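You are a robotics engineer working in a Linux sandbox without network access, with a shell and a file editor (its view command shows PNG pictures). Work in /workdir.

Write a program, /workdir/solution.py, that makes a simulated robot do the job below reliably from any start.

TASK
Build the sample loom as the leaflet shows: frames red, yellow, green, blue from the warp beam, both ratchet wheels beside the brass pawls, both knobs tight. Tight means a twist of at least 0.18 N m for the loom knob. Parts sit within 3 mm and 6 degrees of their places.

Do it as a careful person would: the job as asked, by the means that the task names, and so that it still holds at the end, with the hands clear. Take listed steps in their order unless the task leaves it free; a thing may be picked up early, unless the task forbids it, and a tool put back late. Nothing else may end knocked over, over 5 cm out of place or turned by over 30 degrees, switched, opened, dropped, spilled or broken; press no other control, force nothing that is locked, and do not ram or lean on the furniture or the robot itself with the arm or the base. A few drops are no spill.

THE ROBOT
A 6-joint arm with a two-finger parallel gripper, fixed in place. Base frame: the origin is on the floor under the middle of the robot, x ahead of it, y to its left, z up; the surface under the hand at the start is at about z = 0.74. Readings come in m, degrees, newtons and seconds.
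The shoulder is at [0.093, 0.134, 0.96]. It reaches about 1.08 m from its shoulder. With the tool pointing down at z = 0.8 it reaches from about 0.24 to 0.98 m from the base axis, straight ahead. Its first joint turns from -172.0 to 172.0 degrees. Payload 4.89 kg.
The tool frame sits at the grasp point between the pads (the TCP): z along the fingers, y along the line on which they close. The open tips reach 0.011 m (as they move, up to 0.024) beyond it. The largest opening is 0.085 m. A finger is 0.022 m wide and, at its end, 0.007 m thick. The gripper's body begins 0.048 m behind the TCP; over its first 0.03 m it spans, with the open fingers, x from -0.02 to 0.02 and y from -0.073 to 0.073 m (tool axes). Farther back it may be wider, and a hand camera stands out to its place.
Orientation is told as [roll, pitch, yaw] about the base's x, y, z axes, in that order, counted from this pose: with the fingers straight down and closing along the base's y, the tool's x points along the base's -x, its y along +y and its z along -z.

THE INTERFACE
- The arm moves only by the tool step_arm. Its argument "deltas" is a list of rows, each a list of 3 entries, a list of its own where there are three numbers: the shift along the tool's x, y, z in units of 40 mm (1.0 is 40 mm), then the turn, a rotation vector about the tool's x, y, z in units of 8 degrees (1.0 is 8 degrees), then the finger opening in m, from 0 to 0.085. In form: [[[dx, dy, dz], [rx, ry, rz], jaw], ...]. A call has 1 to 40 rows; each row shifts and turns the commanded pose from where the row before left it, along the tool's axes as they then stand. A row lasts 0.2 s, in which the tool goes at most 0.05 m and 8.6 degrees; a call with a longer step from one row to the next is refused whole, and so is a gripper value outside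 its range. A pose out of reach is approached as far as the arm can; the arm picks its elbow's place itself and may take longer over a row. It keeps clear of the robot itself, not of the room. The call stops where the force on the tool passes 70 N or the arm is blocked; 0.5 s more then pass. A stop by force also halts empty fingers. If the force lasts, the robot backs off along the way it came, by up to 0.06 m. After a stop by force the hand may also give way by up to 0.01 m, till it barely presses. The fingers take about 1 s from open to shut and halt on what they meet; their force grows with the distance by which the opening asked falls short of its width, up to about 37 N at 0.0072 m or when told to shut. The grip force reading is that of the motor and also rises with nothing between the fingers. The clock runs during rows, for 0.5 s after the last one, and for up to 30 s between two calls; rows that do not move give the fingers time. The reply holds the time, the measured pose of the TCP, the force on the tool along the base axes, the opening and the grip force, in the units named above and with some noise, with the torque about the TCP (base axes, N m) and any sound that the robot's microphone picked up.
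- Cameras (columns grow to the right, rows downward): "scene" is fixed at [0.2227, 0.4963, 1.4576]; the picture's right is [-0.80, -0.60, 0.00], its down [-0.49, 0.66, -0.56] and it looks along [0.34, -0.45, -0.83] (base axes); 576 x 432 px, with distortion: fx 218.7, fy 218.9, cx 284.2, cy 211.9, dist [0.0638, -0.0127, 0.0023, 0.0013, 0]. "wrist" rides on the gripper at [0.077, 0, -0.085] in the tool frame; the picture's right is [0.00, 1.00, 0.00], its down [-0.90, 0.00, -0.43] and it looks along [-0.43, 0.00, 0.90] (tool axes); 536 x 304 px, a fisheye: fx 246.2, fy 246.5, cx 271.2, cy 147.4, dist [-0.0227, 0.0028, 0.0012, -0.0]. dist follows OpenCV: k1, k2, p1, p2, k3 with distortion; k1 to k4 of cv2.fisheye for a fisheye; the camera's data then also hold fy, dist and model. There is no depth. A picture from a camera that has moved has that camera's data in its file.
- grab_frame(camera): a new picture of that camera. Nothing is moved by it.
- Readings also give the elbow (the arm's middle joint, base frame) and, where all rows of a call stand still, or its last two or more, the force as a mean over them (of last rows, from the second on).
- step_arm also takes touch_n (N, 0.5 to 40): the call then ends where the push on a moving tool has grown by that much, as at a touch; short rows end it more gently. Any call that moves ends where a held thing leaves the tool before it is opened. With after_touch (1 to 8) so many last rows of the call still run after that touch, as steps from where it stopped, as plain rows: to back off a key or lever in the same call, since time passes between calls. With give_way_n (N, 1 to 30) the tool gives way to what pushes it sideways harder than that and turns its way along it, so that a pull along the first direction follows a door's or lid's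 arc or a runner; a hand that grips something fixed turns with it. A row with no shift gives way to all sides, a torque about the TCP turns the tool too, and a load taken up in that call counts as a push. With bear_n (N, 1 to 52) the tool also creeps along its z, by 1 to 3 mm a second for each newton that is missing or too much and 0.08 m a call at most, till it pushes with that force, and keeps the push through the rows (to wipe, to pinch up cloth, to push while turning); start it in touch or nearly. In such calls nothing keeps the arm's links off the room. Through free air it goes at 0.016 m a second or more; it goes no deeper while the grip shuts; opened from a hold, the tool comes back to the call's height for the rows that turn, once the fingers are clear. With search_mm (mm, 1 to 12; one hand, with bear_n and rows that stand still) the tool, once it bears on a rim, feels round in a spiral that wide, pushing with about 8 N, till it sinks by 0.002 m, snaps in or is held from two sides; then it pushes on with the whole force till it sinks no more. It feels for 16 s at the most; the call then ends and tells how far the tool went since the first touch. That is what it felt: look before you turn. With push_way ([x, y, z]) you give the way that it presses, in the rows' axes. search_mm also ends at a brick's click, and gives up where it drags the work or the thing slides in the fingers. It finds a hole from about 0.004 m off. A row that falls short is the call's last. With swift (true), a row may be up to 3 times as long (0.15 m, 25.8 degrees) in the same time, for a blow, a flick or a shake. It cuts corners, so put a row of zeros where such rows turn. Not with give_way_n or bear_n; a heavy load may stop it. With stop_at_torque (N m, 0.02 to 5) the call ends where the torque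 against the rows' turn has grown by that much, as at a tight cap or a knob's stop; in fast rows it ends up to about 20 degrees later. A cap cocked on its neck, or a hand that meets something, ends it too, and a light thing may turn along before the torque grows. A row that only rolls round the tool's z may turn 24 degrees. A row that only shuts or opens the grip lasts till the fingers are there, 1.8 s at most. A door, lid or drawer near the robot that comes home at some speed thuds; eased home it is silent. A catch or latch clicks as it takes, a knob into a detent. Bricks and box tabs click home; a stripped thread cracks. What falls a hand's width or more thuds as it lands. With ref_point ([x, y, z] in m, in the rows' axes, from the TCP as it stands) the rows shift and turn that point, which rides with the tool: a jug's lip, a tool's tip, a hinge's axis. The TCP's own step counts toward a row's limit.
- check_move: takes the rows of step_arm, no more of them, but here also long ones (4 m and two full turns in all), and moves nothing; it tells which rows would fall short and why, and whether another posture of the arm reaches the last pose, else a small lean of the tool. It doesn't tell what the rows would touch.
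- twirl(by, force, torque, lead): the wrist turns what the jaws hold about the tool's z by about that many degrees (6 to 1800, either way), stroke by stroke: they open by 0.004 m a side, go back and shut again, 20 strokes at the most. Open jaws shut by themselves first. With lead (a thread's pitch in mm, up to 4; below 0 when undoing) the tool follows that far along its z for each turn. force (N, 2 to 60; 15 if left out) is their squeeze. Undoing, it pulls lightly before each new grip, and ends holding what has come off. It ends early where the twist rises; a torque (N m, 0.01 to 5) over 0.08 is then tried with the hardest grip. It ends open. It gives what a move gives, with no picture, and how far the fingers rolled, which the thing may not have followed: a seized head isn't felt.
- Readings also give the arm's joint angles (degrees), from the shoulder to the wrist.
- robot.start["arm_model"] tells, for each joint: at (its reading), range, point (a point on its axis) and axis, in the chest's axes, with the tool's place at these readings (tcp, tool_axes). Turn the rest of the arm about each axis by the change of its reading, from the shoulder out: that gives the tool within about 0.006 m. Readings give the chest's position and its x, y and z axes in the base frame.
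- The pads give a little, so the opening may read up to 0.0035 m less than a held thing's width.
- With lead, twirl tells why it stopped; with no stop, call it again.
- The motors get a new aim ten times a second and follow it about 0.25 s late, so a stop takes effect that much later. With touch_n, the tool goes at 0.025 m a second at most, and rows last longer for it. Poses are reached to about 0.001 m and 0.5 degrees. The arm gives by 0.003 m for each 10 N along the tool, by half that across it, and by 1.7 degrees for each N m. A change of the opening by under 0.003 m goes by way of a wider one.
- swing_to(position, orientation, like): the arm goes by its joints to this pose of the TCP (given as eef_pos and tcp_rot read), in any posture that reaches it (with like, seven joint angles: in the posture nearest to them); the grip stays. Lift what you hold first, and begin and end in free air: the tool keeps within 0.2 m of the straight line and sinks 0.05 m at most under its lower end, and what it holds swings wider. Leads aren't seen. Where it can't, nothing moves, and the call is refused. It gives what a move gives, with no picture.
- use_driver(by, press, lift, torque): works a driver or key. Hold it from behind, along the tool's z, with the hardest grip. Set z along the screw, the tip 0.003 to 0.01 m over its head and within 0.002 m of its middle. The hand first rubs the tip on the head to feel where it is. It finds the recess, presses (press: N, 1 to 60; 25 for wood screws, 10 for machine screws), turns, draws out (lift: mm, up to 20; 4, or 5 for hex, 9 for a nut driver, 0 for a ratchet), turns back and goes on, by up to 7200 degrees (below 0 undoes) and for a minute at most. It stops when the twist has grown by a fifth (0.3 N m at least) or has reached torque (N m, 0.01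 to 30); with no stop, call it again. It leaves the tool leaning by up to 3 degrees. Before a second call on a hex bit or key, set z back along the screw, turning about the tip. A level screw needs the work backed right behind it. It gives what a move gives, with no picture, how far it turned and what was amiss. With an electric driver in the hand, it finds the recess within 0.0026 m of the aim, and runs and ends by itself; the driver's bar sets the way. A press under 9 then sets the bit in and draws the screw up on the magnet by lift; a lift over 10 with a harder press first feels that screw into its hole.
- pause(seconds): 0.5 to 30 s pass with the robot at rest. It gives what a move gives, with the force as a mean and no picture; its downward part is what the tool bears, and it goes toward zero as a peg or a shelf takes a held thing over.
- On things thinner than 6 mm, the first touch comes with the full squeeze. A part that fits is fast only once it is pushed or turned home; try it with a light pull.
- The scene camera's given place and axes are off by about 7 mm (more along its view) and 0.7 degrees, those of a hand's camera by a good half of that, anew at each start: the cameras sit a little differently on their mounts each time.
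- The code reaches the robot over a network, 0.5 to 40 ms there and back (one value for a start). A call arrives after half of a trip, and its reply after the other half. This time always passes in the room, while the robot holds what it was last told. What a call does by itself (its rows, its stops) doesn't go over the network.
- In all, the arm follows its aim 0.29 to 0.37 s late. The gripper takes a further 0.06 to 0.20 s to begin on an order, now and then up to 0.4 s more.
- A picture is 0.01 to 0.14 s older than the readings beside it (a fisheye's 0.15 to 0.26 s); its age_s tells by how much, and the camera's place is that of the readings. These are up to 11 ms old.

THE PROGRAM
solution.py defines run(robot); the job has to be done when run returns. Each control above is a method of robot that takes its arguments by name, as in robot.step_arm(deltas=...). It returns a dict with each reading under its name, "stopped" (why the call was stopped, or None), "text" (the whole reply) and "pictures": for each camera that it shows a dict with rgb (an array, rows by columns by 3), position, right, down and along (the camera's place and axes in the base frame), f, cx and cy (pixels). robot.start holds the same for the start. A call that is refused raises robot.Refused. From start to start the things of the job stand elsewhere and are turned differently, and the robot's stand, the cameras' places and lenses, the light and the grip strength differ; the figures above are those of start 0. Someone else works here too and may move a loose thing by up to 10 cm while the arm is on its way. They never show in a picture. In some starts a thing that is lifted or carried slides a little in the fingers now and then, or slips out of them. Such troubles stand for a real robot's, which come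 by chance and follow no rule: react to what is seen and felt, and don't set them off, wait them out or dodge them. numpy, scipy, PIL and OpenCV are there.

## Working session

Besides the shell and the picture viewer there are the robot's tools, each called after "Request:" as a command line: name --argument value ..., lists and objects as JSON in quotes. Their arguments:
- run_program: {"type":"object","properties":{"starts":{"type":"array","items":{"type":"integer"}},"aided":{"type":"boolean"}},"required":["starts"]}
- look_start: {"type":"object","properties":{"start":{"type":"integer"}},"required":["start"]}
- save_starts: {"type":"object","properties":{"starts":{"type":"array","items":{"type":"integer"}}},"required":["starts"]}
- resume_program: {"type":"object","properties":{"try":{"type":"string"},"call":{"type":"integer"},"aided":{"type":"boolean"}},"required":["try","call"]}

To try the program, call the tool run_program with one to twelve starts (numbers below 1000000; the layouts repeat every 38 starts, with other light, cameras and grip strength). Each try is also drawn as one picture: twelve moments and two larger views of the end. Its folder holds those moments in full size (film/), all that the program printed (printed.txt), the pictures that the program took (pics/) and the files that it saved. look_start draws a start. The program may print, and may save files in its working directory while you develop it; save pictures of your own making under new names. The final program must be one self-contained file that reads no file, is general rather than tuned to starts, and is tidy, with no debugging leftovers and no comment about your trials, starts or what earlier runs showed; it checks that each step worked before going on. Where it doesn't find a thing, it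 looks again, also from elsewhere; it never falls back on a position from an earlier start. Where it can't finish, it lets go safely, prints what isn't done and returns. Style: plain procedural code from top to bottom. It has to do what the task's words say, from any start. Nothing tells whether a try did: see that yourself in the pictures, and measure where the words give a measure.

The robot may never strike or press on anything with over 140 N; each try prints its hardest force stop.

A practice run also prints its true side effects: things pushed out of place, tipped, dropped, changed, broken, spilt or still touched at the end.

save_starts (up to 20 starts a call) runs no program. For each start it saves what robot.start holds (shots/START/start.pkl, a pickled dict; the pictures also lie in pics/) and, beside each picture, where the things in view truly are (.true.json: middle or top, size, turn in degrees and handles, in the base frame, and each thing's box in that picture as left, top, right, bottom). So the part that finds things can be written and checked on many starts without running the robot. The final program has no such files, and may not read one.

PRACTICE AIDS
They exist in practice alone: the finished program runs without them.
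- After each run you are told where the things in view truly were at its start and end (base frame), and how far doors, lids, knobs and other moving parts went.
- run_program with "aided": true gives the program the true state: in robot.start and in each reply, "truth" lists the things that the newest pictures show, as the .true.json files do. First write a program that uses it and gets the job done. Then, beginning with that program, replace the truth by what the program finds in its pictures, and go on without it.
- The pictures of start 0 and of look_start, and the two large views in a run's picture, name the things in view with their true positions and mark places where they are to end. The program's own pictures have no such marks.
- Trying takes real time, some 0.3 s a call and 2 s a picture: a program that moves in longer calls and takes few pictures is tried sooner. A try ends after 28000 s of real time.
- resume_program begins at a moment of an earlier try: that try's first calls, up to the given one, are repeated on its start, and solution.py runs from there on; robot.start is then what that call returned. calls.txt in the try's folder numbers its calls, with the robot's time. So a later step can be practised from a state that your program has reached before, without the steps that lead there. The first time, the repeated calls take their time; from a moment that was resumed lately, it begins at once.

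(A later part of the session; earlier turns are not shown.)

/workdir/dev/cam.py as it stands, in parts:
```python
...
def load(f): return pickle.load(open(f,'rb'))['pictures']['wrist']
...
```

```bash
cd /workdir && cat src/f_survey.py src/g_pick.py
```

```text
# ---------------------------------------------------------------- looking round

GOOD_FIT = 0.42
MOUNT_SIGMA = (5, 5, 8, 0.6, 0.6, 0.6)


def looking_down(place, yaw, tilt):
    return shift(*place) @ turn("z", yaw) @ turn("y", tilt) @ DOWN


def look_for_loom(job):
    """Finds the loom from high up, from further places if need be."""
    for bearing in (-25, -45, -5):
        place = carry(turn("z", bearing), (0.53, 0, 1.12))
        move(job, looking_down(place, bearing, 10), 0.04)
        pose, quality = find_loom([photo(job)], place, 1.5)
        if quality > 0.4:
            return pose
    raise Setback("the loom is not to be seen")


def calibrate(job):
    """Looks at the loom from four sides, which gives its exact pose and the camera's exact mount."""
    middle = job.loom[:3, 3] * [1, 1, 0] + UP * 0.98
    bearing = heading(middle) - 14
    first = (heading(job.loom[:3, 0]) - bearing + 160) % 90 - 160 + bearing
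    pictures = []
    for yaw, tilt in zip(first + 90 * np.arange(4), (0, 14, 0, 14)):
        move(job, looking_down(middle + carry(turn("z", yaw), (0.02, 0, 0)), yaw, tilt), 0.04)
        pictures.append(photo(job))
    results = []
    for depth in (0, -0.007, 0.007):
        job.lens.correction = shift(z=depth)
        pose, quality = fit(pictures, LOOM, job.loom, FLAT, (18, 12, 12, 8, 5, 3, 2), mount_sigma=MOUNT_SIGMA)
        results.append((quality, pose, job.lens.correction))
    quality, job.loom, job.lens.correction = max(results, key=lambda result: result[0])
    return pictures if quality > 0.35 else None


def survey(job):
    """Pictures of the whole bench."""
    pictures = []
    for distance, aside in ((0.70, 22), (0.48, 30), (0.48, 0), (0.48, -22), (0.48, -44), (0.70, -32), (0.70, -12)):
        yaw = heading(job.loom[:3, 3]) + aside
        goal = looking_down(carry(turn("z", yaw), (distance, 0, 1.08)), yaw, 5)
        if job.bench is None:
            move(job, goal, 0.04)
        elif clearance(job, [goal], OPEN)[0] > 0.02:
            travel(job, goal)
        else:
            continue
        pictures.append(photo(job))
    return pictures


def overlaps(pose, other):
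    """Whether a part at this pose would be the other part over again."""
    parallel = other.kind == "knob" or abs(pose[:3, 0] @ other.pose[:3, 0]) > 0.95
    return parallel and (np.abs(carry(inverse(other.pose), pose[:3, 3])) < other.half + 0.003).all()


def sort_out(job, pictures):
    """Finds the loose parts in the survey's pictures; where two claim one spot, the better fit has it."""
    blockers = [(LOOM_BULK, job.loom)] + assembly(job)[1:] + [(LEAFLET, job.leaflet)] * (job.leaflet is not None)
    items = [item for item in job.parts if not item.done]
    found, claims = {}, []
    for item in items:
        if id(item.shape) not in found:
            found[id(item.shape)] = find_part(pictures, item, job.bench, blockers)
        item.pose, item.guesses = None, [pose for pose, quality in found[id(item.shape)] if quality > 0.1]
        claims += [(quality, item, pose) for pose, quality in found[id(item.shape)] if quality > 0.25]
    for _, item, pose in sorted(claims, key=lambda claim: -claim[0]):
        if item.pose is None and not any(overlaps(pose, other) for other in items if other.pose is not None):
            item.pose = pose


def get_bearings(job):
    for _ in range(3):
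        job.lens.correction = np.eye(4)
        job.loom = look_for_loom(job)
        close = calibrate(job)
        if close:
            break
    else:
        raise Setback("the loom does not show clearly")
    job.lens.margin = 7
    pictures = survey(job)
    job.loom, _ = fit(close + pictures, LOOM, job.loom, FLAT, (3, 2, 2), mount_sigma=MOUNT_SIGMA)
    job.bench = find_bench(pictures, job.loom[:3, 3])
    job.leaflet = find_leaflet(pictures, job.bench, [(LOOM_BULK, job.loom)])
    job.bare = map_bare_table(pictures, job.bench)
    sort_out(job, pictures)


# ---------------------------------------------------------------- choosing a grasp

STEEPEST_LEAN = 62
OFFSETS = {"roller": (10, 0, 20, -15, 36, -36), "frame": (15, 8, 24, 0, -12, 36, -28, 50),
           "bar": (8, 0, 20, -15, 36, -36, 55, -55, 72), "knob": (0,)}


def square_in_hand(item, grip):
    """The pads centre the part between them and turn its sides flat against them."""
    grip = spun(item, grip, np.array([0, np.copysign(1, -grip[0, 0]), 0]))
    across = grip[:3, np.abs(grip[1, :3]).argmax()]
    square = twist(np.r_[0, 0, 0, np.cross(across, [0, np.sign(across[1]), 0])]) @ grip
    square[:3, 3] = grip[:3, 3] * [1, 0, 1]
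    return square


def ways_into_place(job, item):
    """The poses at which the part is in its place, each with a spin of its own."""
    place = job.loom @ item.place
    if item.kind == "roller":
        return [place @ turn("x", roll) for roll in (0, 10, -10)]
    return [place @ turn("z", spin) for spin in range(0, 360, 30 if item.kind == "knob" else 180)]


def room_in_place(job, item, grip):
    """For each way into its place, the room that the arm has when it holds the part like this."""
    tools = [way @ inverse(grip) for way in ways_into_place(job, item)]
    if item.kind == "knob" and angle_between(grip[:3, 2], -UP) > 4:
        return np.full(len(tools), -1.0)
    return np.minimum(*[clearance(job, [raised(tool, height) for tool in tools], 2 * item.half[1], but=item)
                        for height in (0, item.drop + 0.03)])


def strain(job, points):
    """How far these points are from the distance at which the arm works best."""
    return np.abs(np.linalg.norm((points - job.shoulder)[..., :2], axis=-1) - 0.52)


def bare_spots(job):
    """Places with bare table around them, within easy reach and with room for the arm above them."""
    points, bare = job.bare
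    merit = np.minimum(bare, 0.09) - 0.15 * strain(job, points)
    spots = []
    for _ in range(16):
        spots.append(points[np.unravel_index(merit.argmax(), merit.shape)])
        merit[np.linalg.norm(points - spots[-1], axis=2) < 0.07] = -1
    room = clearance(job, [looking_down(spot + 0.2 * UP, heading(spot), 0) for spot in spots], OPEN)
    return np.array(spots)[room > min(0.03, room.max() - MM)]


def resting_tools(job, item, grip, width, most_turns):
    """Tool poses that set the part down on bare table, at most so many turns from upright, the best first."""
    load, options = carry(grip, item.shape.points[::7]), []
    for turns, rest in item.rests:
        tool = raised(rest, -carry(rest, item.shape.points)[:, 2].min()) @ inverse(grip)
        if turns > most_turns or angle_between(tool[:3, 2], -UP) > STEEPEST_LEAN:
            continue
        tools = np.array([shift(*spot) @ turn("z", yaw) @ tool for spot in bare_spots(job) for yaw in range(0, 360, 30)])
        centres, radii = hand_and_load(tools, width + 0.02, load)
        cells = (centres - job.bare[0][0, 0]) @ job.bench[:3, :2] / MAP_CELL
        low = centres[..., 2] - radii < TABLE_Z + 0.04
        room = np.where(low, sample(job.bare[1], cells) - radii, 1).min(axis=1)
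        room = np.minimum(room, clearance(job, shift(z=0.04) @ tools, width + 0.02, item, load))
        fine = (room > 0.008) & (clearance(job, tools, width + 0.01, item) > 0.5 * MM)
        cost = turns - np.minimum(room, 0.03) + 0.08 * strain(job, tools[:, :3, 3]) + 3e-5 * np.abs(arm_for(job, tools)[1])
        options += zip(cost[fine], tools[fine])
    return [tool for _, tool in sorted(options, key=lambda option: option[0])]


def grasp_options(item, turns, half, turning):
    """Ways to hold the part, as (cost, offset along it, flip, pitch, roll, air between it and the pads), the best first."""
    ends = max(half[0] / MM - 11, 0) * (item.kind != "knob")
    offsets = (ends, -ends) if turning else [offset for offset in OFFSETS[item.kind] if abs(offset) <= ends]
    flips = range(0, 360, 20) if item.kind == "knob" and turns != 1 else (0, 180)
    rolls = (0, 10, -10, 20, -20, 28, -28, 36, -36) if item.kind == "roller" else (0,)
    pitches = (32, 40, 48, 56) if turning else (0, 8, 16, 24, 32, 40, 48)
    return sorted({(abs(offset - offsets[0]) * 0.5 * (not turning) + pitch + 0.7 * abs(roll) + 20 - air,
                    offset * MM, flip, side * pitch, roll, air * MM)
                   for offset in offsets for flip in flips for roll in rolls for air in (20, 12, 7)
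                   for pitch in pitches for side in (1, -1)})


def best_grasp(job, item, progress, like=None):
    """The best grasp of the part, or None.

    With progress, it takes an upright part straight into its place and brings any other a turn nearer to upright.
    Without, it serves to lay the part somewhere else.
    """
    turns, frame, rest = stance(item, item.pose)
    direct = progress and turns == 0
    half = half_sizes(item, rest)
    width = 2 * half[1]
    best = np.inf, None
    for cost, offset, flip, pitch, roll, air in grasp_options(item, turns, half, progress and turns > 0):
        if cost >= best[0]:
            break
        lean = turn("x", roll) @ turn("y", pitch)
        sink = 0.011 * abs(np.sin(pitch * DEG))
        if item.kind == "roller":
            touch = shift(x=-offset) @ lean @ shift(z=-0.01 * (1 - abs(roll) / 60) + sink / 2)
        else:
            depth = -0.004 if item.kind == "knob" else half[2] - 0.017
            touch = shift(-offset, 0, max(depth, 0.0025 - half[2] + sink)) @ lean
        tool = frame @ turn("z", flip) @ touch @ DOWN @ shift(z=-tip_reach(width))
        _, last, _ = arm_for(job, np.array([tool, job.tool if like is None else like]))
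        cost += abs(last[0] - last[1]) / (60 if like is None else 10) + 60 * abs(tool[2, 1]) * (item.kind == "knob")
        opening = min(width + air, OPEN)
        way = [tool @ shift(z=-back) for back in (0, 0.01, 0.02, 0.04, 0.07)] + [raised(tool, 0.03)]
        if cost >= best[0] or min(clearance(job, way, opening).min(), clearance(job, [tool], width, item)[0]) < 0.5 * MM:
            continue
        beside = [tool @ shift(x, y, -0.004) for x, y in ((0.004, 0), (-0.004, 0), (0, 0.004), (0, -0.004))]
        cost += max(0, 2 * MM - clearance(job, beside, opening, item).min()) / MM * 4
        grip = square_in_hand(item, inverse(tool) @ item.pose)
        if cost < best[0] and (room_in_place(job, item, grip).max() > 0 if direct
                               else resting_tools(job, item, grip, width, turns - progress)):
            best = cost, SimpleNamespace(tool=tool, opening=opening, width=width, direct=direct)
    return best[1]


def plan_grasp(job, item, like=None):
    return best_grasp(job, item, True, like) or best_grasp(job, item, False, like)


# ---------------------------------------------------------------- picking up

def look_closely(job, item, grasp):
    """Two pictures of the part: one from aside, one from over the grasp."""
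    middle = item.pose[:3, 3]
    aims = [grasp.tool] if grasp else [looking_down(middle + 0.05 * UP, heading(middle) + yaw, tilt)
                                       for tilt in (0, -15, 15, -30, 30) for yaw in (0, 90, -90)]
    pictures = []
    for views in ([shift(-0.02, side * aside, -back) for back in (0.13, 0.09, 0.17) for aside in (0.07, 0.04)
                   for side in (1, -1)], [shift(z=-back) for back in (0.07, 0.09, 0.05, 0.12)]):
        tools = [aim @ view for aim in aims for view in views]
        room = np.minimum(clearance(job, tools, OPEN), 0.02)
        if room.max() > 0.003:
            travel(job, tools[room.argmax()])
            pictures.append(photo(job))
    return pictures


def other_ways_up(item, pose):
    """The poses that a part seen from afar at this pose may truly have."""
    if item.kind == "knob":
        return [shift(*pose[:3, 3]) @ turn("z", yaw) @ turn("y", tilt)
                for tilt in (0, 45, 90, 180) for yaw in range(0, 360, 45 if tilt % 180 else 360)]
    return [pose, pose @ turn("z", 180)] if item.kind == "roller" else [pose]


def locate(job, item):
    """Finds the part's exact pose, wherever it has got to, and returns a grasp for it."""
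    if job.jaw < OPEN:
        set_jaw(job, OPEN)
    for _ in range(6):
        if item.pose is None and not item.guesses:
            sort_out(job, survey(job))
            if item.pose is None and not item.guesses:
                break
        if item.pose is None:
            item.pose = item.guesses[0]
        guess, blockers = item.pose, assembly(job)
        item.guesses = [other for other in item.guesses if np.linalg.norm(other[:3, 3] - guess[:3, 3]) > 0.02]
        grasp = plan_grasp(job, item)
        pictures = look_closely(job, item, grasp)
        if not pictures:
            item.pose = None
            continue
        pose, quality = max((judge(pictures, item, start, (16, 10, 6, 3, 2), blockers) for start in other_ways_up(item, guess)),
                            key=lambda result: result[1])
        if min(quality, judge(pictures[-1:], item, pose, (2,), blockers)[1]) > GOOD_FIT:
            item.pose = pose
            grasp = plan_grasp(job, item, grasp and grasp.tool)
            if grasp:
                return grasp
            raise Setback("there is no room to take it")
        job.bumps = []
        nearby = find_part(pictures[-1:], item, job.bench, blockers, guess[:3, 3])
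        item.pose = nearby[0][0] if nearby and nearby[0][1] > 0.35 else None
    raise Setback("it is not to be found")


def back_off(job, trouble):
    move(job, job.tool @ shift(z=-0.05))
    raise Setback(trouble)


def pick_up(job, item):
    """Takes the part and tells whether it can go straight into its place."""
    grasp = locate(job, item)
    tool, way = grasp.tool, grasp.tool[:3, 2]
    job.jaw = grasp.opening
    if np.linalg.norm(np.cross(job.tool[:3, 3] - tool[:3, 3], way)) > 0.02 or angle_between(job.tool[:3, 0], tool[:3, 0]) > 10:
        travel(job, tool @ shift(z=-0.06))
    settle(job, tool @ shift(z=-0.032), (0, 0, 0.02), 1.2 * MM)
    pose, quality = judge([photo(job)], item, item.pose, (5, 3, 2), assembly(job))
    if quality < 0.3 or np.linalg.norm(np.cross(pose[:3, 3] - item.pose[:3, 3], way)) > 0.004:
        back_off(job, "it is no longer where it was")
    if not feel_towards(job, tool, 0.003, 3.5):
        if (tool[:3, 3] - job.tool[:3, 3]) @ way > 0.005:
            job.bumps += [(BUMP, job.tool @ shift(0, side * (job.jaw / 2 + 0.0035), tip_reach(job.jaw)) @ DOWN)
                          for side in (1, -1)]
            back_off(job, "a finger met something")
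        move(job, job.tool @ shift(z=-0.002))
    item.handled = True
    set_jaw(job, 0)
    job.grip, job.width = square_in_hand(item, inverse(job.tool) @ item.pose), grasp.width
    if abs(job.gap + 0.0015 - grasp.width) > 0.0035 or check_grip(job, item, photo(job)) < 0.25:
        set_jaw(job, grasp.opening)
        back_off(job, "the fingers did not shut on it as planned")
    job.held = item
    move(job, raised(job.aim, 0.03), 0.006)
    return grasp.direct


def check_grip(job, item, picture):
    """Measures anew how the part sits in the fingers, where it may have slid or tipped."""
    across = np.abs(job.grip[1, :3]).round()
    sigma = np.r_[4 - 3.5 * across, 0.4 + 2.6 * across]
    blockers = assembly(job)
    pose, quality = fit([picture], item.shape, picture.tool @ job.grip, sigma, (12, 8, 5, 3, 2), blockers)
    if quality < 0.6:
        starts = [picture.tool @ shift(z=slide) @ turn("y", tip) @ job.grip for slide in (0, 0.005, 0.01) for tip in (0, 5, -5)]
        other = best_fit([picture], item.shape, starts[1:], sigma, (8, 5, 3, 2), blockers)
        pose, quality = other if other[1] > quality + 0.18 else (pose, quality)
    if quality > 0.3:
        job.grip = inverse(picture.tool) @ pose
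    return quality
```

```bash
cd /workdir && cat src/h_place.py src/k_run.py dev/z_debug.py dev/show.sh dev/tools.py dev/x3.py
```

```text
# ---------------------------------------------------------------- putting down

NUDGES = np.array([(0, 0), (0, 0), (0, 0.8), (0, -0.8), (0.8, 0), (-0.8, 0), (0, 1.6), (0, -1.6)])


def let_go(job, item):
    set_jaw(job, job.width + (0.0045 if job.width < 0.01 else 0.01))
    job.held, item.pose = None, job.tool @ job.grip
    back = job.aim @ shift(z=-0.03)
    follow(job, line(job, job.aim, back, 0.006) + line(job, back, raised(back, 0.04), 0.02))


def best_resting_tool(job, item):
    """The tool pose for setting the held part down, if possible so that it can be taken well from there."""
    tools = resting_tools(job, item, job.grip, job.width, 2)
    if not tools:
        raise Setback("there is no room to set it down")
    for tool in tools[:40:3]:
        item.pose = tool @ job.grip
        if best_grasp(job, item, True):
            return tool
    return tools[0]


def set_down(job, item):
    """Puts the held part on bare table, as near to upright as the grip allows."""
    tool = best_resting_tool(job, item)
    travel(job, raised(tool, 0.05))
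    place = tool @ job.grip
    check_grip(job, item, photo(job))
    tool = place @ inverse(job.grip)
    move(job, raised(tool, 0.02), 0.01)
    feel_towards(job, raised(tool, -0.004), 0.0015, 3.5)
    let_go(job, item)


def check_loom(job, picture):
    """Measures anew where the loom stands."""
    blockers = assembly(job)[1:] + ([(job.held.shape, picture.tool @ job.grip)] if job.held else [])
    pose, quality = fit([picture], LOOM, job.loom, (3, 3, 0.02, 0.01, 0.01, 1), (6, 3, 2), blockers)
    if quality > 0.4:
        job.loom = pose
    return quality


def put_in(job, item):
    """Lowers the held part into its place."""
    room = room_in_place(job, item, job.grip)
    tools = np.array([way @ inverse(job.grip) for way in ways_into_place(job, item)] + [job.tool])
    last = arm_for(job, tools)[1]
    spin = np.abs(last[:-1] - last[-1] * (item.kind != "knob")) * (item.kind != "roller")
    choice = int(np.argmax(np.minimum(room, 0.002) - spin * 1e-6))
    travel(job, raised(tools[choice], item.drop + 0.03))
    for nudge in NUDGES:
        move(job, raised(ways_into_place(job, item)[choice] @ inverse(job.grip), item.drop + 0.014), 0.01)
        picture = photo(job)
        check_grip(job, item, picture)
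        check_loom(job, picture)
        if room_in_place(job, item, job.grip)[choice] < -0.002:
            raise Setback("it has shifted too far in the fingers")
        goal = shift(*job.loom[:3, :2] @ nudge * MM) @ ways_into_place(job, item)[choice] @ inverse(job.grip)
        settle(job, raised(goal, item.drop + 0.005), carry(job.grip, (0, 0, -item.half[2])), 0.5 * MM)
        goal = shift(*(job.aim[:3, 3] - goal[:3, 3]) * [1, 1, 0]) @ goal
        if feel_towards(job, raised(goal, item.drop - 0.005), 0.0012, 3.5):
            if item.drop < 0.02 or feel_towards(job, raised(goal, 0.006), 0.004, 9):
                feel_towards(job, raised(goal, -0.003), 0.0012, 5)
        if job.tool[2, 3] - goal[2, 3] < (0.0025 if item.kind != "knob" else 0.009):
            return
    raise Setback("it does not go in")


def tighten(job, item):
    job.held = None
    for k in range(10):
        r = job.robot.twirl(by=360, force=15, torque=0.25, lead=1.0)
        take_reading(job, r)
        job.aim = job.tool
        photo(job)
        if r["stopped"] and "twist" in r["stopped"]:
            break


def seated(job, item):
    """Whether a new picture shows the part in its place."""
    picture = photo(job)
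    check_loom(job, picture)
    place = job.loom @ item.place
    pose, quality = fit([picture], item.shape, place, (3, 3, 3, 1, 3, 1), (8, 5, 3, 2), assembly(job))
    job.seat = quality, inverse(place) @ pose
    return True


# ---------------------------------------------------------------- the job

def new_job(robot):
    start, raw = robot.start, robot.start["pictures"]["wrist"]
    job = SimpleNamespace(robot=robot, jaw=OPEN, held=None, grip=None, width=None, loom=None, bench=None, leaflet=None,
                          bare=None, bumps=[], parts=parts_list(),
                          shoulder=np.add(start["chest position"], start["arm_model"]["point"][0]))
    take_reading(job, start)
    job.aim = job.tool
    job.lens = SimpleNamespace(focal=np.array([raw["f"], raw["fy"]]), centre=np.array([raw["cx"], raw["cy"]]),
                               dist=np.array(raw["dist"]), mount=inverse(job.tool) @ camera_pose(raw),
                               correction=np.eye(4), margin=19, greys=[])
    return job


def build_in(job, item):
    """Brings one part into its place, trying anew after each setback."""
    job.bumps = []
    for _ in range(8):
        try:
            if job.held or not pick_up(job, item):
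                set_down(job, item)
                continue
            put_in(job, item)
            if item.kind == "knob":
                tighten(job, item)
            let_go(job, item)
            item.done = seated(job, item)
            if item.done:
                return
        except Setback as setback:
            print(f"{item.name}: {setback}")
    raise Setback(f"the {item.name} could not be put in")


def run(robot):
    job = new_job(robot)
    get_bearings(job)
    for item in job.parts:
        build_in(job, item)


# ---- development wrappers (never part of the final file)
import pickle, time, copy, functools, traceback
np.set_printoptions(precision=2, suppress=True, linewidth=200)
_D = SimpleNamespace(n=0, pics=0, log=None, job=None, truth=None, t0=time.time(), depth=0)
def _log(*a):
    if _D.log is None: _D.log = open('log.txt', 'w')
    print(' ' * _D.depth + ' '.join(str(x) for x in a), file=_D.log, flush=True)
def _desc(T): return f'{T[:3,3]*1000} yaw {heading(T[:3,0]):.2f} tilt {angle_between(T[:3,2],UP):.1f}'
def _six(T): return untwist(T) / np.array([MM] * 3 + [DEG] * 3)
class _Robot:
    def __init__(s, r): s.r = r; s.start = r.start; s.Refused = r.Refused
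    def __getattr__(s, name):
        f = getattr(s.r, name)
        def g(**k):
            q = f(**k); _D.n += 1
            if 'truth' in q: _D.truth = q['truth']
            if name == 'grab_frame': _D.raw = q['pictures']
            elif 'eef_pos' in q:
                o = {a: b for a, b in k.items() if a != 'deltas'}
                _log(f"#{_D.n} {name} rows {len(k.get('deltas', []))} {o} t {q.get('time')} p {np.array(q['eef_pos'])*1000} r {q['tcp_rot']} F {q['contact_force']} T {q['wrist_torque']} gap {q['finger_gap']*1000:.1f} {q['grasp_force']}", q['stopped'] or '',
                     *[l for l in q['text'].split('\n') if 'sound' in l.lower() or 'heard' in l.lower() or name not in ('step_arm', 'pause') and not l.startswith(('time', 'eef', 'tcp', 'contact', 'wrist', 'finger_', 'grasp', 'elbow', 'chest', 'truth'))])
            return q
        return g
def _state(job):
    return dict(loom=job.loom, bench=job.bench, leaflet=job.leaflet, lens=copy.deepcopy(job.lens), held=job.held and job.held.name, grip=job.grip, tool=job.tool, gap=job.gap, jaw=job.jaw,
                parts={p.name: (p.pose, p.done) for p in job.parts}, call=_D.n, width=job.width, shoulder=job.shoulder)
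def _wrap(name, after=None, quiet=False):
    f = globals()[name]
    def g(*a, **k):
        it = [x.name for x in a if hasattr(x, 'kind')]
        if not quiet: _log('>', name, *it); _D.depth += 1
        t = time.process_time()
        try: r = f(*a, **k)
        except Setback as e:
            _log('!! Setback', name, e); raise
        finally:
            if not quiet: _D.depth -= 1
        if after: after(r, *a, **k)
        if time.process_time() - t > 3 and not quiet: _log('<', name, f'cpu {time.process_time()-t:.0f}s')
        return r
    globals()[name] = g
def _photo(r, job):
    _D.pics += 1; r.n = _D.n
    pickle.dump(dict(_state(job), raw=_D.raw['wrist'], truth=_D.truth), open(f'p{_D.n:04d}.pkl', 'wb'))
    _log(f'#{_D.n} photo', *([(t['centre'], t['yaw'], t['tilt']) for t in _D.truth or [] if 'knob' in t['name'] and t['centre'][2] > 0.85]))
def _tr(name, pose):
    name = 'cross beam' if 'cross' in name else 'loom knob' if 'knob' in name else name
    ts = [t for t in _D.truth or [] if t['name'] == name]
    if not ts: return ''
    t = min(ts, key=lambda t: np.linalg.norm(pose[:3, 3] - t['centre']))
    return f"truth d {(pose[:3,3]-t['centre'])*1000} dyaw {wrap(heading(pose[:3,0])-t['yaw']-(0 if name=='loom frame' else 90)):.1f} tilt {t['tilt']}"
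def _judge(r, pictures, item, pose, reaches, *a):
    if reaches[0] != 8 and (item.kind != 'knob' or reaches[0] != 16 or r[1] > 0.55): _log('judge', len(pictures), f'q {r[1]:.2f}', _desc(r[0]), _tr(item.name, r[0]))
_wrap('photo', _photo, True)
_wrap('judge', _judge, True)
_wrap('calibrate', lambda r, job: _log('calib', _six(job.lens.correction), _desc(job.loom), _tr('loom frame', job.loom @ shift(z=.068))))
_wrap('sort_out', lambda r, job, p: [_log(i.name, None if i.pose is None else _desc(i.pose) + _tr(i.name, i.pose)) for i in job.parts if not i.done])
_wrap('plan_grasp', lambda r, job, item, *a: _log('grasp', *([_six(inverse(stance(item, item.pose)[1]) @ r.tool @ DOWN), f'open {r.opening*1000:.0f} direct {r.direct} turns {stance(item, item.pose)[0]}'] if r else [None])))
_wrap('seated', lambda r, job, item: _log(f'seat {r} q {job.seat[0]:.2f}', _six(job.seat[1]), _tr(item.name, job.loom @ item.place)) if hasattr(job, 'seat') else _log('seat', r), True)
_wrap('check_grip', lambda r, job, item, p, *a: _log(f'grip q {np.round(r, 2)}', _six(job.grip @ DOWN), _tr(item.name, p.tool @ job.grip)), True)
_wrap('check_loom', lambda r, job, p, *a: _log(f'loom q {np.round(r, 2)}', _desc(job.loom), _tr('loom frame', job.loom @ shift(z=.068))), True)
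_wrap('settle', lambda r, job, goal, pt, *a: _log('settled', _six(inverse(goal @ shift(*pt)) @ job.tool @ shift(*pt))), True)
for _n in WRAPPED:
    if _n in globals(): _wrap(_n)
_run, _new_job = run, new_job
def new_job(robot):
    _D.job = _new_job(robot); return _D.job
def run(robot):
    try: (globals().get('dev_run') or _run)(_Robot(robot))
    except Exception:
        _log(traceback.format_exc()); print(traceback.format_exc()[-200:])
    _log(f'real {time.time()-_D.t0:.0f}s cpu {time.process_time():.0f}s calls {_D.n} pics {_D.pics}')
    if _D.job: pickle.dump(dict(_state(_D.job), bare=_D.job.bare), open('end.pkl', 'wb'))
#!/bin/bash
# show.sh run 'from' [n]
awk "/$2/,0" /workdir/runs/$1/log.txt | grep -v '> travel\|> plan_grasp\|> creep\|photo$' | sed -e 's/step_arm //' -e 's/{} //' -e 's/stopped in row/STOP/' -e 's/: the force on the tool changed.*/ touch/' -e 's/, / /g' -e 's/  */ /g' | cut -c1-${W:-170} | head -${3:-60}
import pickle,glob,json,time,sys
from PIL import Image
exec(''.join(open(f).read() for f in sorted(glob.glob('/workdir/src/*.py'))))
np.set_printoptions(precision=2,suppress=True,linewidth=160)
def mk_lens(h=None):
    mount=shift(0.0771,0,-0.0843); mount[:3,:3]=Rotation.from_matrix(np.array([[0,1,0],[-0.9028,0,-0.4301],[-0.4301,0,0.9028]]).T).as_matrix()
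    return SimpleNamespace(focal=np.array([246.2,246.5]),centre=np.array([271.2,147.4]),dist=np.array([-0.0227,0.0028,0.0012,0]),mount=mount,correction=np.eye(4) if h is None else twist(h),margin=19 if h is None else 7,greys=[])
def ld(lens,f):
    d=pickle.load(open(f,'rb')); p=prepare(lens,d['pictures']['wrist'],d['finger_gap']); p.truth=d.get('truth'); return p
def draw(pic,items,z=3,crop=None,reach=3,gamma=0.7,mask=False):
    im=(255*(np.clip(pic.rgb,0,255)/255)**gamma).astype(np.uint8)
    if mask: im[cv2.morphologyEx(pic.free,cv2.MORPH_GRADIENT,np.ones((2,2)))>0]=(255,0,255)
    im=cv2.resize(im,None,fx=z,fy=z,interpolation=cv2.INTER_CUBIC); allp=[]
    for shape,pose in items:
        e=visible_edges(pic,shape,pose)
        if not len(e.points): continue
        m=match_edges(pic,e,pose,reach); px=project(pic,carry(pose,e.points)); allp.append(px)
        for q,o,s in zip(px,m.offset,m.score):
            c=(0,255,0) if abs(o)<0.9 and s>0.15 else (255,0,0) if s>0.15 else (0,120,255)
            cv2.circle(im,tuple(((q+.5)*z-.5).round().astype(int).tolist()),1,c,-1)
    if crop and allp:
        a=np.vstack(allp);c=((a.min(0)+a.max(0))/2*z).astype(int);w,h=crop
        x=int(np.clip(c[0]-w//2,0,im.shape[1]-w));y=int(np.clip(c[1]-h//2,0,im.shape[0]-h));im=im[y:y+h,x:x+w]
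    elif crop: im=im[:crop[1],:crop[0]]
    return np.ascontiguousarray(im)
def grid(ims,n,f='/tmp/a.png'):
    ims=list(ims)+[ims[0]*0]*(-len(ims)%n)
    Image.fromarray(np.vstack([np.hstack(ims[i:i+n]) for i in range(0,len(ims),n)])).save(f)
def label(im,t):
    cv2.putText(im,str(t),(4,16),0,0.5,(255,255,0),1); return im
def desc(T): return f'{T[:3,3]*1000} yaw {heading(T[:3,0]):.2f} tilt {angle_between(T[:3,2],np.array([0,0,1.])):.1f}'
six=lambda T: untwist(T)/np.array([MM]*3+[DEG]*3)
def st(run,n):
    """picture and job state saved by the debug wrapper"""
    d=pickle.load(open(f'/workdir/runs/{run}/p{n:04d}.pkl','rb'))
    job=SimpleNamespace(**{k:d[k] for k in 'loom bench leaflet lens grip tool gap jaw shoulder'.split()},parts=parts_list(),bumps=[],held=None,width=d.get('width')); job.aim=job.tool
    try: job.bare=pickle.load(open(f'/workdir/runs/{run}/end.pkl','rb')).get('bare')
    except OSError: pass
    for p in job.parts:
        p.pose,p.done=d['parts'][p.name]
        if p.name==d['held']: job.held=p
    pic=prepare(job.lens,d['raw'],d['gap']); pic.truth=d['truth']; job.by={p.name:p for p in job.parts}
    return pic,job
def photos(run): return sorted(int(f[-8:-4]) for f in glob.glob(f'/workdir/runs/{run}/p0*.pkl'))
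def dev_run(robot):
    job=new_job(robot); get_bearings(job)
    roller,castle=job.parts[1],job.parts[10]
    if np.linalg.norm(roller.pose[:3,3]-castle.pose[:3,3])<0.13: build_in(job,roller)
    for item in job.parts[10:]: build_in(job,item)
```

View /workdir/start0/pics/000_scene.png

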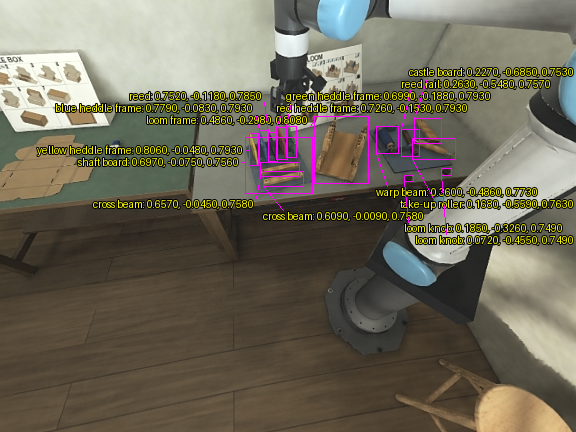

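```bash
cd /workdir && ls runs shots dev && W=200 dev/show.sh 015_start7 'tighten first' 40; cat runs/015_start7/printed.txt | tail -20
```

```text
dev:
P.json
ba.py
cam.py
col.py
ex1.py
ex2.py
ex3.py
ex4.py
h17.npy
lib0.py
loomfit.py
loomopt.py
meas.py
resume.py
show.sh
src_v1
t_cal.py
t_cal2.py
t_cal3.py
t_find.py
t_grip.py
tools.py
x1.py
x2.py
x3.py
x4.py
z_debug.py

runs:
002_start1
003_start17
004_start17
005_start17
006_start7
007_start0
007_start10
007_start11
007_start12
007_start13
007_start14
007_start16
007_start19
007_start4
007_start5
008_start1
008_start7
009_start1
010_start1
010_start3
010_start7
010_start8
011_start7
012_start3
012_start4
012_start5
012_start7
015_start3
015_start4
015_start5
015_start7
016_start5

shots:
0
1
10
11
12
13
14
15
16
17
18
19
2
3
38
39
4
40
41
42
43
44
45
46
47
48
49
5
50
51
52
53
54
55
56
57
6
7
76
77
78
79
8
80
81
82
83
84
85
86
87
88
89
9
90
91
92
93
94
95
> tighten first knob
 #89 twirl rows 0 {'by': 360 'force': 15 'torque': 0.25 'lead': 1.0} t 223.0 p [ 579.9 -378.3 903.7] r [-0.3 -0.8 -49.7] F [-0.4 -0.6 0.3] T [-0.01 -0.02 -0.01] gap 42.3 0.0 mean force: [0.04 0.17 0.0
 #90 photo ([0.58 -0.379 0.883] 96.0 0)
 #91 twirl rows 0 {'by': 360 'force': 15 'torque': 0.25 'lead': 1.0} t 252.7 p [ 580.2 -378.5 903.4] r [-0.6 -1.0 -50.0] F [-0.6 0.1 0.0] T [0.0 -0.01 0.0] gap 42.3 0.2 mean force: [0.01 0.18 -0.03] j
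 #92 photo ([0.58 -0.379 0.882] 95.0 0)
 #93 twirl rows 0 {'by': 360 'force': 15 'torque': 0.25 'lead': 1.0} t 282.8 p [ 580. -378.3 902.7] r [-1.0 -1.2 -50.0] F [0.4 -0.4 0.5] T [-0.03 -0.02 0.01] gap 42.3 0.1 mean force: [-0.01 -0.01 -0.0
 #94 photo ([0.58 -0.379 0.881] 94.0 0)
 #95 twirl rows 0 {'by': 360 'force': 15 'torque': 0.25 'lead': 1.0} t 312.6 p [ 580.1 -378.1 901.7] r [-1.1 -1.6 -49.8] F [0.2 0.3 -0.3] T [-0.02 0.01 -0.02] gap 41.7 0.0 mean force: [0.08 0.08 0.07]
 #96 photo ([0.58 -0.379 0.88] 93.0 0)
 #97 twirl rows 0 {'by': 360 'force': 15 'torque': 0.25 'lead': 1.0} t 342.6 p [ 580.5 -379. 901.1] r [-1.0 -2.0 -49.6] F [0.4 0.9 0.4] T [-0.01 0.0 -0.03] gap 41.3 0.1 mean force: [0.08 -0.06 0.08] j
 #98 photo ([0.58 -0.379 0.879] 88.0 0)
 #99 twirl rows 0 {'by': 360 'force': 15 'torque': 0.25 'lead': 1.0} t 367.8 p [ 579.8 -378.4 900.9] r [-0.4 -2.3 -60.3] F [0.1 0.0 0.7] T [0.03 -0.03 0.01] gap 41.3 0.1 the twist at the wrist rose to
 #100 photo ([0.58 -0.379 0.879] -106.0 0)
> let_go first knob
 #101 rows 1 t 369.3 p [ 579.8 -378.4 900.9] r [-0.4 -2.3 -60.3] F [0.4 0.7 -0.2] T [0.03 0.0 0.04] gap 37.3 0.1 
 #102 rows 9 t 371.8 p [ 580.8 -377.1 970.3] r [-0.4 -2.3 -60.3] F [-0.7 0.5 -0.1] T [-0.01 -0.01 0.0] gap 37.3 0.0 
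#103 photo ([0.58 -0.379 0.879] -106.0 0)
loom q 0.71 [ 569.66 -453.99 740. ] yaw -19.19 tilt 0.0 truth d [0.65 2.01 0. ] dyaw -0.2 tilt 0
seat True q 0.68 [-0.19 -0.28 -1.5 -0.03 0.7 0. ] truth d [-0.19 -0.17 -1. ] dyaw 86.8 tilt 0
> pick_up second knob
 > locate second knob
 #104 rows 1 t 373.8 p [ 580.7 -377.1 970.2] r [-0.4 -2.3 -60.3] F [0.2 0.5 0.0] T [0.02 -0.02 0.01] gap 85.3 0.0 
 grasp [ 0. 0. 19.93 -0. -0. -80. ] open 47 direct True turns 0
 #105 rows 15 t 377.8 p [ 171.8 -657.3 898.3] r [-0.1 -0.1 -104.6] F [-0.8 -0.5 0.2] T [-0.01 0.02 -0.01] gap 85.3 0.0 
 #106 photo ([0.58 -0.379 0.879] -106.0 0)
 #107 rows 5 t 379.4 p [ 110.2 -621.1 838.9] r [-0.1 -0.1 -104.6] F [0.2 -0.2 0.2] T [0.0 -0.01 -0.04] gap 85.3 0.0 
 #108 photo ([0.58 -0.379 0.879] -106.0 0)
 judge 2 q 0.83 [ 111.2 -621.58 747.9 ] yaw 89.66 tilt 0.0 truth d [ 0.2 -0.58 -1.1 ] dyaw -160.3 tilt 0
 judge 2 q 0.55 [ 109.36 -622.37 749.02] yaw 6.24 tilt 51.7 truth d [-1.64 -1.37 0.02] dyaw 116.2 tilt 0
 judge 2 q 0.56 [ 111.1 -623.84 748. ] yaw 88.51 tilt 40.5 truth d [ 0.1 -2.84 -1. ] dyaw -161.5 tilt 0
 judge 2 q 0.60 [ 111.16 -621.67 752.85] yaw -125.08 tilt 180.0 truth d [ 0.16 -0.67 3.85] dyaw -15.1 tilt 0
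 judge 1 q 0.83 [ 111.09 -622.6 745.4 ] yaw 86.95 tilt 0.0 truth d [ 0.09 -1.6 -3.6 ] dyaw -163.0 tilt 0
 grasp [ 0. -0. 19.93 0. -0. 160. ] open 47 direct True turns 0
 < locate cpu 7s
 #109 rows 6 t 387.8 p [ 111.4 -621.6 800.3] r [-0.1 0.1 -110.5] F [-0.4 -0.2 0.1] T [0.01 -0.02 0.01] gap 47.1 0.2 
 settled [ 0.09 0.16 -0.47 0.1 0.1 0.16]
 #110 photo ([0.58 -0.379 0.879] -106.0 0)
 judge 1 q 0.70 [ 110.54 -622.44 746.09] yaw 71.91 tilt 0.0 truth d [-0.46 -1.44 -2.91] dyaw -178.1 tilt 0
 #111 rows 12 {'touch_n': 3.5} t 391.1 p [ 111.8 -621.9 768.4] r [-0.1 0.1 -110.5] F [0.1 0.5 -0.3] T [0.0 0.0 0.02] gap 47.1 0.0 
 #112 rows 1 t 392.5 p [ 111.8 -621.9 768.5] r [-0.1 0.0 -110.5] F [-0.5 0.6 0.4] T [0.0 0.02 -0.02] gap 28.0 29.1 
```

```bash
cd /workdir; ls runs/015_start7 | head -80; cat runs/015_start7/calls.txt | tail -5; grep -A3 'twirl' runs/015_start7/log.txt | tail -8 | cut -c1-600
```

```text
calls.txt
end.pkl
film
film.png
log.txt
p0002.pkl
p0004.pkl
p0006.pkl
p0008.pkl
p0010.pkl
p0012.pkl
p0014.pkl
p0016.pkl
p0018.pkl
p0020.pkl
p0022.pkl
p0024.pkl
p0026.pkl
p0028.pkl
p0030.pkl
p0033.pkl
p0037.pkl
p0049.pkl
p0052.pkl
p0054.pkl
p0056.pkl
p0059.pkl
p0063.pkl
p0070.pkl
p0073.pkl
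p0075.pkl
p0077.pkl
p0080.pkl
p0084.pkl
p0090.pkl
p0092.pkl
p0094.pkl
p0096.pkl
p0098.pkl
p0100.pkl
p0103.pkl
p0106.pkl
p0108.pkl
p0110.pkl
p0113.pkl
p0117.pkl
p0124.pkl
p0126.pkl
p0128.pkl
p0130.pkl
p0132.pkl
p0134.pkl
p0137.pkl
pics
printed.txt
solution.py
133 582.4 s twirl
134 582.4 s grab_frame
135 583.5 s step_arm
136 586.1 s step_arm
137 586.2 s grab_frame
 #129 twirl rows 0 {'by': 360, 'force': 15, 'torque': 0.25, 'lead': 1.0} t 527.2 p [ 530.2 -518.4  902.1] r [2.5, -1.1, -48.4] F [-0.1, -0.1, 1.4] T [0.0, -0.03, 0.0] gap 42.0 0.0  mean force: [0.15, 0.17, 0.13] joint angles: [-59.8, 32.9, 0.0, 83.4, 116.9, 87.4, -11.4] fingers rolled: 360.0 strokes: 4
 #130 photo ([0.58, -0.379, 0.879], -106.0, 0) ([0.532, -0.519, 0.88], -142.0, 0)
 #131 twirl rows 0 {'by': 360, 'force': 15, 'torque': 0.25, 'lead': 1.0} t 556.9 p [ 530.7 -519.4  901.8] r [3.6, -1.2, -48.4] F [-0.3, -0.2, 0.3] T [-0.01, -0.01, 0.03] gap 42.0 0.0  mean force: [0.19, -0.03, 0.05] joint angles: [-60.2, 33.0, 0.0, 83.3, 116.8, 86.2, -11.8] fingers rolled: 360.0 strokes: 4
 #132 photo ([0.58, -0.379, 0.879], -106.0, 0) ([0.532, -0.519, 0.879], -146.0, 0)
 #133 twirl rows 0 {'by': 360, 'force': 15, 'torque': 0.25, 'lead': 1.0} t 582.4 p [ 530.7 -519.3  902.1] r [3.3, -0.5, -63.2] F [-0.6, 1.0, -0.2] T [0.03, -0.02, -0.01] gap 42.4 0.1 the twist at the wrist rose to the torque asked for mean force: [0.12, 0.11, -0.1] joint angles: [-60.0, 32.9, 0.0, 83.5, 117.2, 86.7, 3.3] fingers rolled: 183.0 strokes: 4 stopped: the twist at the wrist rose to the torque asked for
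 #134 photo ([0.58, -0.379, 0.879], -106.0, 0) ([0.532, -0.519, 0.879], 11.0, 0)
> let_go second knob
 #135 step_arm rows 1 {} t 583.5 p [ 530.8 -519.3  902.1] r [3.3, -0.5, -63.2] F [-0.7, 0.4, 0.2] T [-0.01, 0.02, -0.01] gap 37.6 0.0 
```

```bash
cd /workdir && cat start0/pics/000_scene.true.json 2>/dev/null | head -c 3000; ls shots/4 shots/4/pics; python3 - <<'E'
import json,glob
f=glob.glob('/workdir/shots/4/pics/*scene*.true.json')[0]
for t in json.load(open(f)) if isinstance(json.load(open(f)),list) else json.load(open(f)).items(): print(t)
E
```

```text
shots/4:
pics
start.pkl

shots/4/pics:
000_scene.json
000_scene.png
000_scene.true.json
000_wrist.json
000_wrist.png
000_wrist.true.json
('time_s', 0.0)
('things', [{'name': 'loom frame', 'centre': [0.566, -0.363, 0.808], 'size': [0.304, 0.17, 0.136], 'yaw': -57.0, 'tilt': 0, 'foot_top_z': [0.74, 0.876], 'box': [265, 218, 340, 289]}, {'name': 'red heddle frame', 'centre': [0.81, -0.222, 0.793], 'size': [0.008, 0.13, 0.08], 'yaw': -135.0, 'tilt': 0, 'foot_top_z': [0.753, 0.833], 'box': [211, 240, 227, 279]}, {'name': 'yellow heddle frame', 'centre': [0.904, -0.129, 0.793], 'size': [0.008, 0.13, 0.08], 'yaw': -135.0, 'tilt': 0, 'foot_top_z': [0.753, 0.833], 'box': [169, 249, 184, 292]}, {'name': 'green heddle frame', 'centre': [0.779, -0.253, 0.793], 'size': [0.008, 0.13, 0.08], 'yaw': -135.0, 'tilt': 0, 'foot_top_z': [0.753, 0.833], 'box': [223, 236, 240, 274]}, {'name': 'blue heddle frame', 'centre': [0.872, -0.16, 0.793], 'size': [0.008, 0.13, 0.08], 'yaw': -135.0, 'tilt': 0, 'foot_top_z': [0.753, 0.833], 'box': [184, 246, 200, 288]}, {'name': 'reed', 'centre': [0.841, -0.191, 0.785], 'size': [0.008, 0.13, 0.064], 'yaw': -135.0, 'tilt': 0, 'foot_top_z': [0.753, 0.817], 'box': [198, 247, 214, 283]}, {'name': 'warp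 beam', 'centre': [0.452, -0.555, 0.773], 'size': [0.041, 0.176, 0.041], 'yaw': -139.0, 'tilt': 0, 'foot_top_z': [0.752, 0.794], 'box': [323, 223, 352, 244]}, {'name': 'take-up roller', 'centre': [0.238, -0.728, 0.767], 'size': [0.031, 0.176, 0.031], 'yaw': -60.0, 'tilt': 8, 'foot_top_z': [0.74, 0.795], 'box': [369, 218, 406, 226]}, {'name': 'cross beam', 'centre': [0.757, -0.106, 0.758], 'size': [0.022, 0.172, 0.018], 'yaw': -45.0, 'tilt': 0, 'foot_top_z': [0.749, 0.767], 'box': [186, 278, 246, 307]}, {'name': 'cross beam', 'centre': [0.699, -0.051, 0.758], 'size': [0.022, 0.172, 0.018], 'yaw': -69.0, 'tilt': 0, 'foot_top_z': [0.749, 0.767], 'box': [194, 300, 259, 316]}, {'name': 'reed rail', 'centre': [0.357, -0.641, 0.757], 'size': [0.02, 0.172, 0.016], 'yaw': -139.0, 'tilt': 0, 'foot_top_z': [0.749, 0.765], 'box': [344, 220, 375, 240]}, {'name': 'castle board', 'centre': [0.306, -0.685, 0.755], 'size': [0.05, 0.172, 0.012], 'yaw': -139.0, 'tilt': 0, 'foot_top_z': [0.749, 0.761], 'box': [354, 217, 390, 237]}, {'name': 'loom knob', 'centre': [0.261, -0.432, 0.754], 'size': [0.028, 0.028, 0.018], 'yaw': 36.0, 'tilt': 90, 'foot_top_z': [0.734, 0.773], 'box': [382, 254, 391, 263]}, {'name': 'loom knob', 'centre': [0.208, -0.608, 0.758], 'size': [0.028, 0.028, 0.018], 'yaw': -162.0, 'tilt': 0, 'foot_top_z': [0.749, 0.767], 'box': [393, 233, 400, 239]}, {'name': 'shaft board', 'centre': [0.792, -0.141, 0.756], 'size': [0.24, 0.3, 0.033], 'yaw': -135.0, 'tilt': 0, 'foot_top_z': [0.74, 0.773], 'box': [163, 251, 269, 337]}])
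```

```bash
cd /workdir && grep -n -i 'short\|body\|blocked' runs/015_start5/log.txt | cut -c1-330 | head; grep -n 'leaves\|left the\|slip' runs/01*_start3/log.txt | cut -c1-400; grep -h 'seat ' runs/01[025]_start*/log.txt | cut -c1-140
```

```text
runs/010_start3/log.txt:337:  #181 step_arm rows 23 {} t 370.3 p [ 383.3 -528.7  921.6] r [-3.7, 0.5, -34.5] F [-0.1, 0.1, 0.4] T [0.0, 0.02, -0.02] gap 0.1 29.0 stopped in row 9: the held thing left the tool; the commanded pose is now the measured one
runs/010_start3/log.txt:338:  !! Setback travel it slipped out of the fingers
runs/010_start3/log.txt:339: !! Setback put_in it slipped out of the fingers
runs/012_start3/log.txt:109: #56 step_arm rows 31 {} t 137.6 p [ 161.6 -508.5  957.7] r [0.1, 1.8, 3.8] F [0.0, -0.1, 0.1] T [-0.03, 0.03, -0.03] gap 0.0 28.6 stopped in row 11: the held thing left the tool; the commanded pose is now the measured one heard: thud
runs/012_start3/log.txt:110: !! Setback travel it slipped out of the fingers
runs/012_start3/log.txt:125:    raise Setback("it slipped out of the fingers")
runs/012_start3/log.txt:126:<run_path>.Setback: it slipped out of the fingers
runs/015_start3/log.txt:166: !! Setback pick_up it slipped out of the fingers
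seat True q 0.59 [-0.64 -0.13 -0.25  0.    0.6   0.02] truth d [ 0.73  2.19 -0.99] dyaw -0.3 tilt 0
seat True q 0.85 [-0.15 -0.73 -0.17 -0.03 -0.28 -0.06] truth d [-0.18  0.3  -1.  ] dyaw -0.3 tilt 0
seat True q 0.61 [ 1.07 -0.69 -2.11  0.    0.78  0.01] truth d [ 0.28 -0.12 -1.  ] dyaw -0.2 tilt 0
seat True q 0.78 [ 1.13 -0.69  0.68 -0.05  0.26  0.12] truth d [-0.96 -0.23 -0.99] dyaw -0.2 tilt 0
seat True q 0.67 [ 1.07 -0.48 -2.17 -0.03  0.3  -0.  ] truth d [ 0.08 -0.74 -0.99] dyaw 174.7 tilt 0
seat True q 0.62 [ 0.49 -0.88 -1.05  0.    0.26 -0.08] truth d [-0.71  2.3  -0.99] dyaw -0.4 tilt 0
seat True q 0.76 [ 0.15 -0.22  0.01 -0.01  0.45 -0.24] truth d [-0.45 -0.32 -0.99] dyaw -179.4 tilt 0
seat True q 0.59 [-0.05 -0.79 -0.15  0.    1.25  0.05] truth d [ 0.56  1.78 -1.  ] dyaw -0.1 tilt 13
seat True q 0.88 [ 0.3  -0.49  0.62  0.04  0.02  0.21] truth d [-1.1   0.28 -1.  ] dyaw -0.2 tilt 0
seat True q 0.68 [-0.19 -0.28 -1.5  -0.03  0.7   0.  ] truth d [-0.19 -0.17 -1.  ] dyaw 86.8 tilt 0
seat True q 0.53 [-0.55 -0.49 -1.93 -0.03  0.45  0.  ] truth d [-0.8  0.5 -1. ] dyaw -30.1 tilt 0
```

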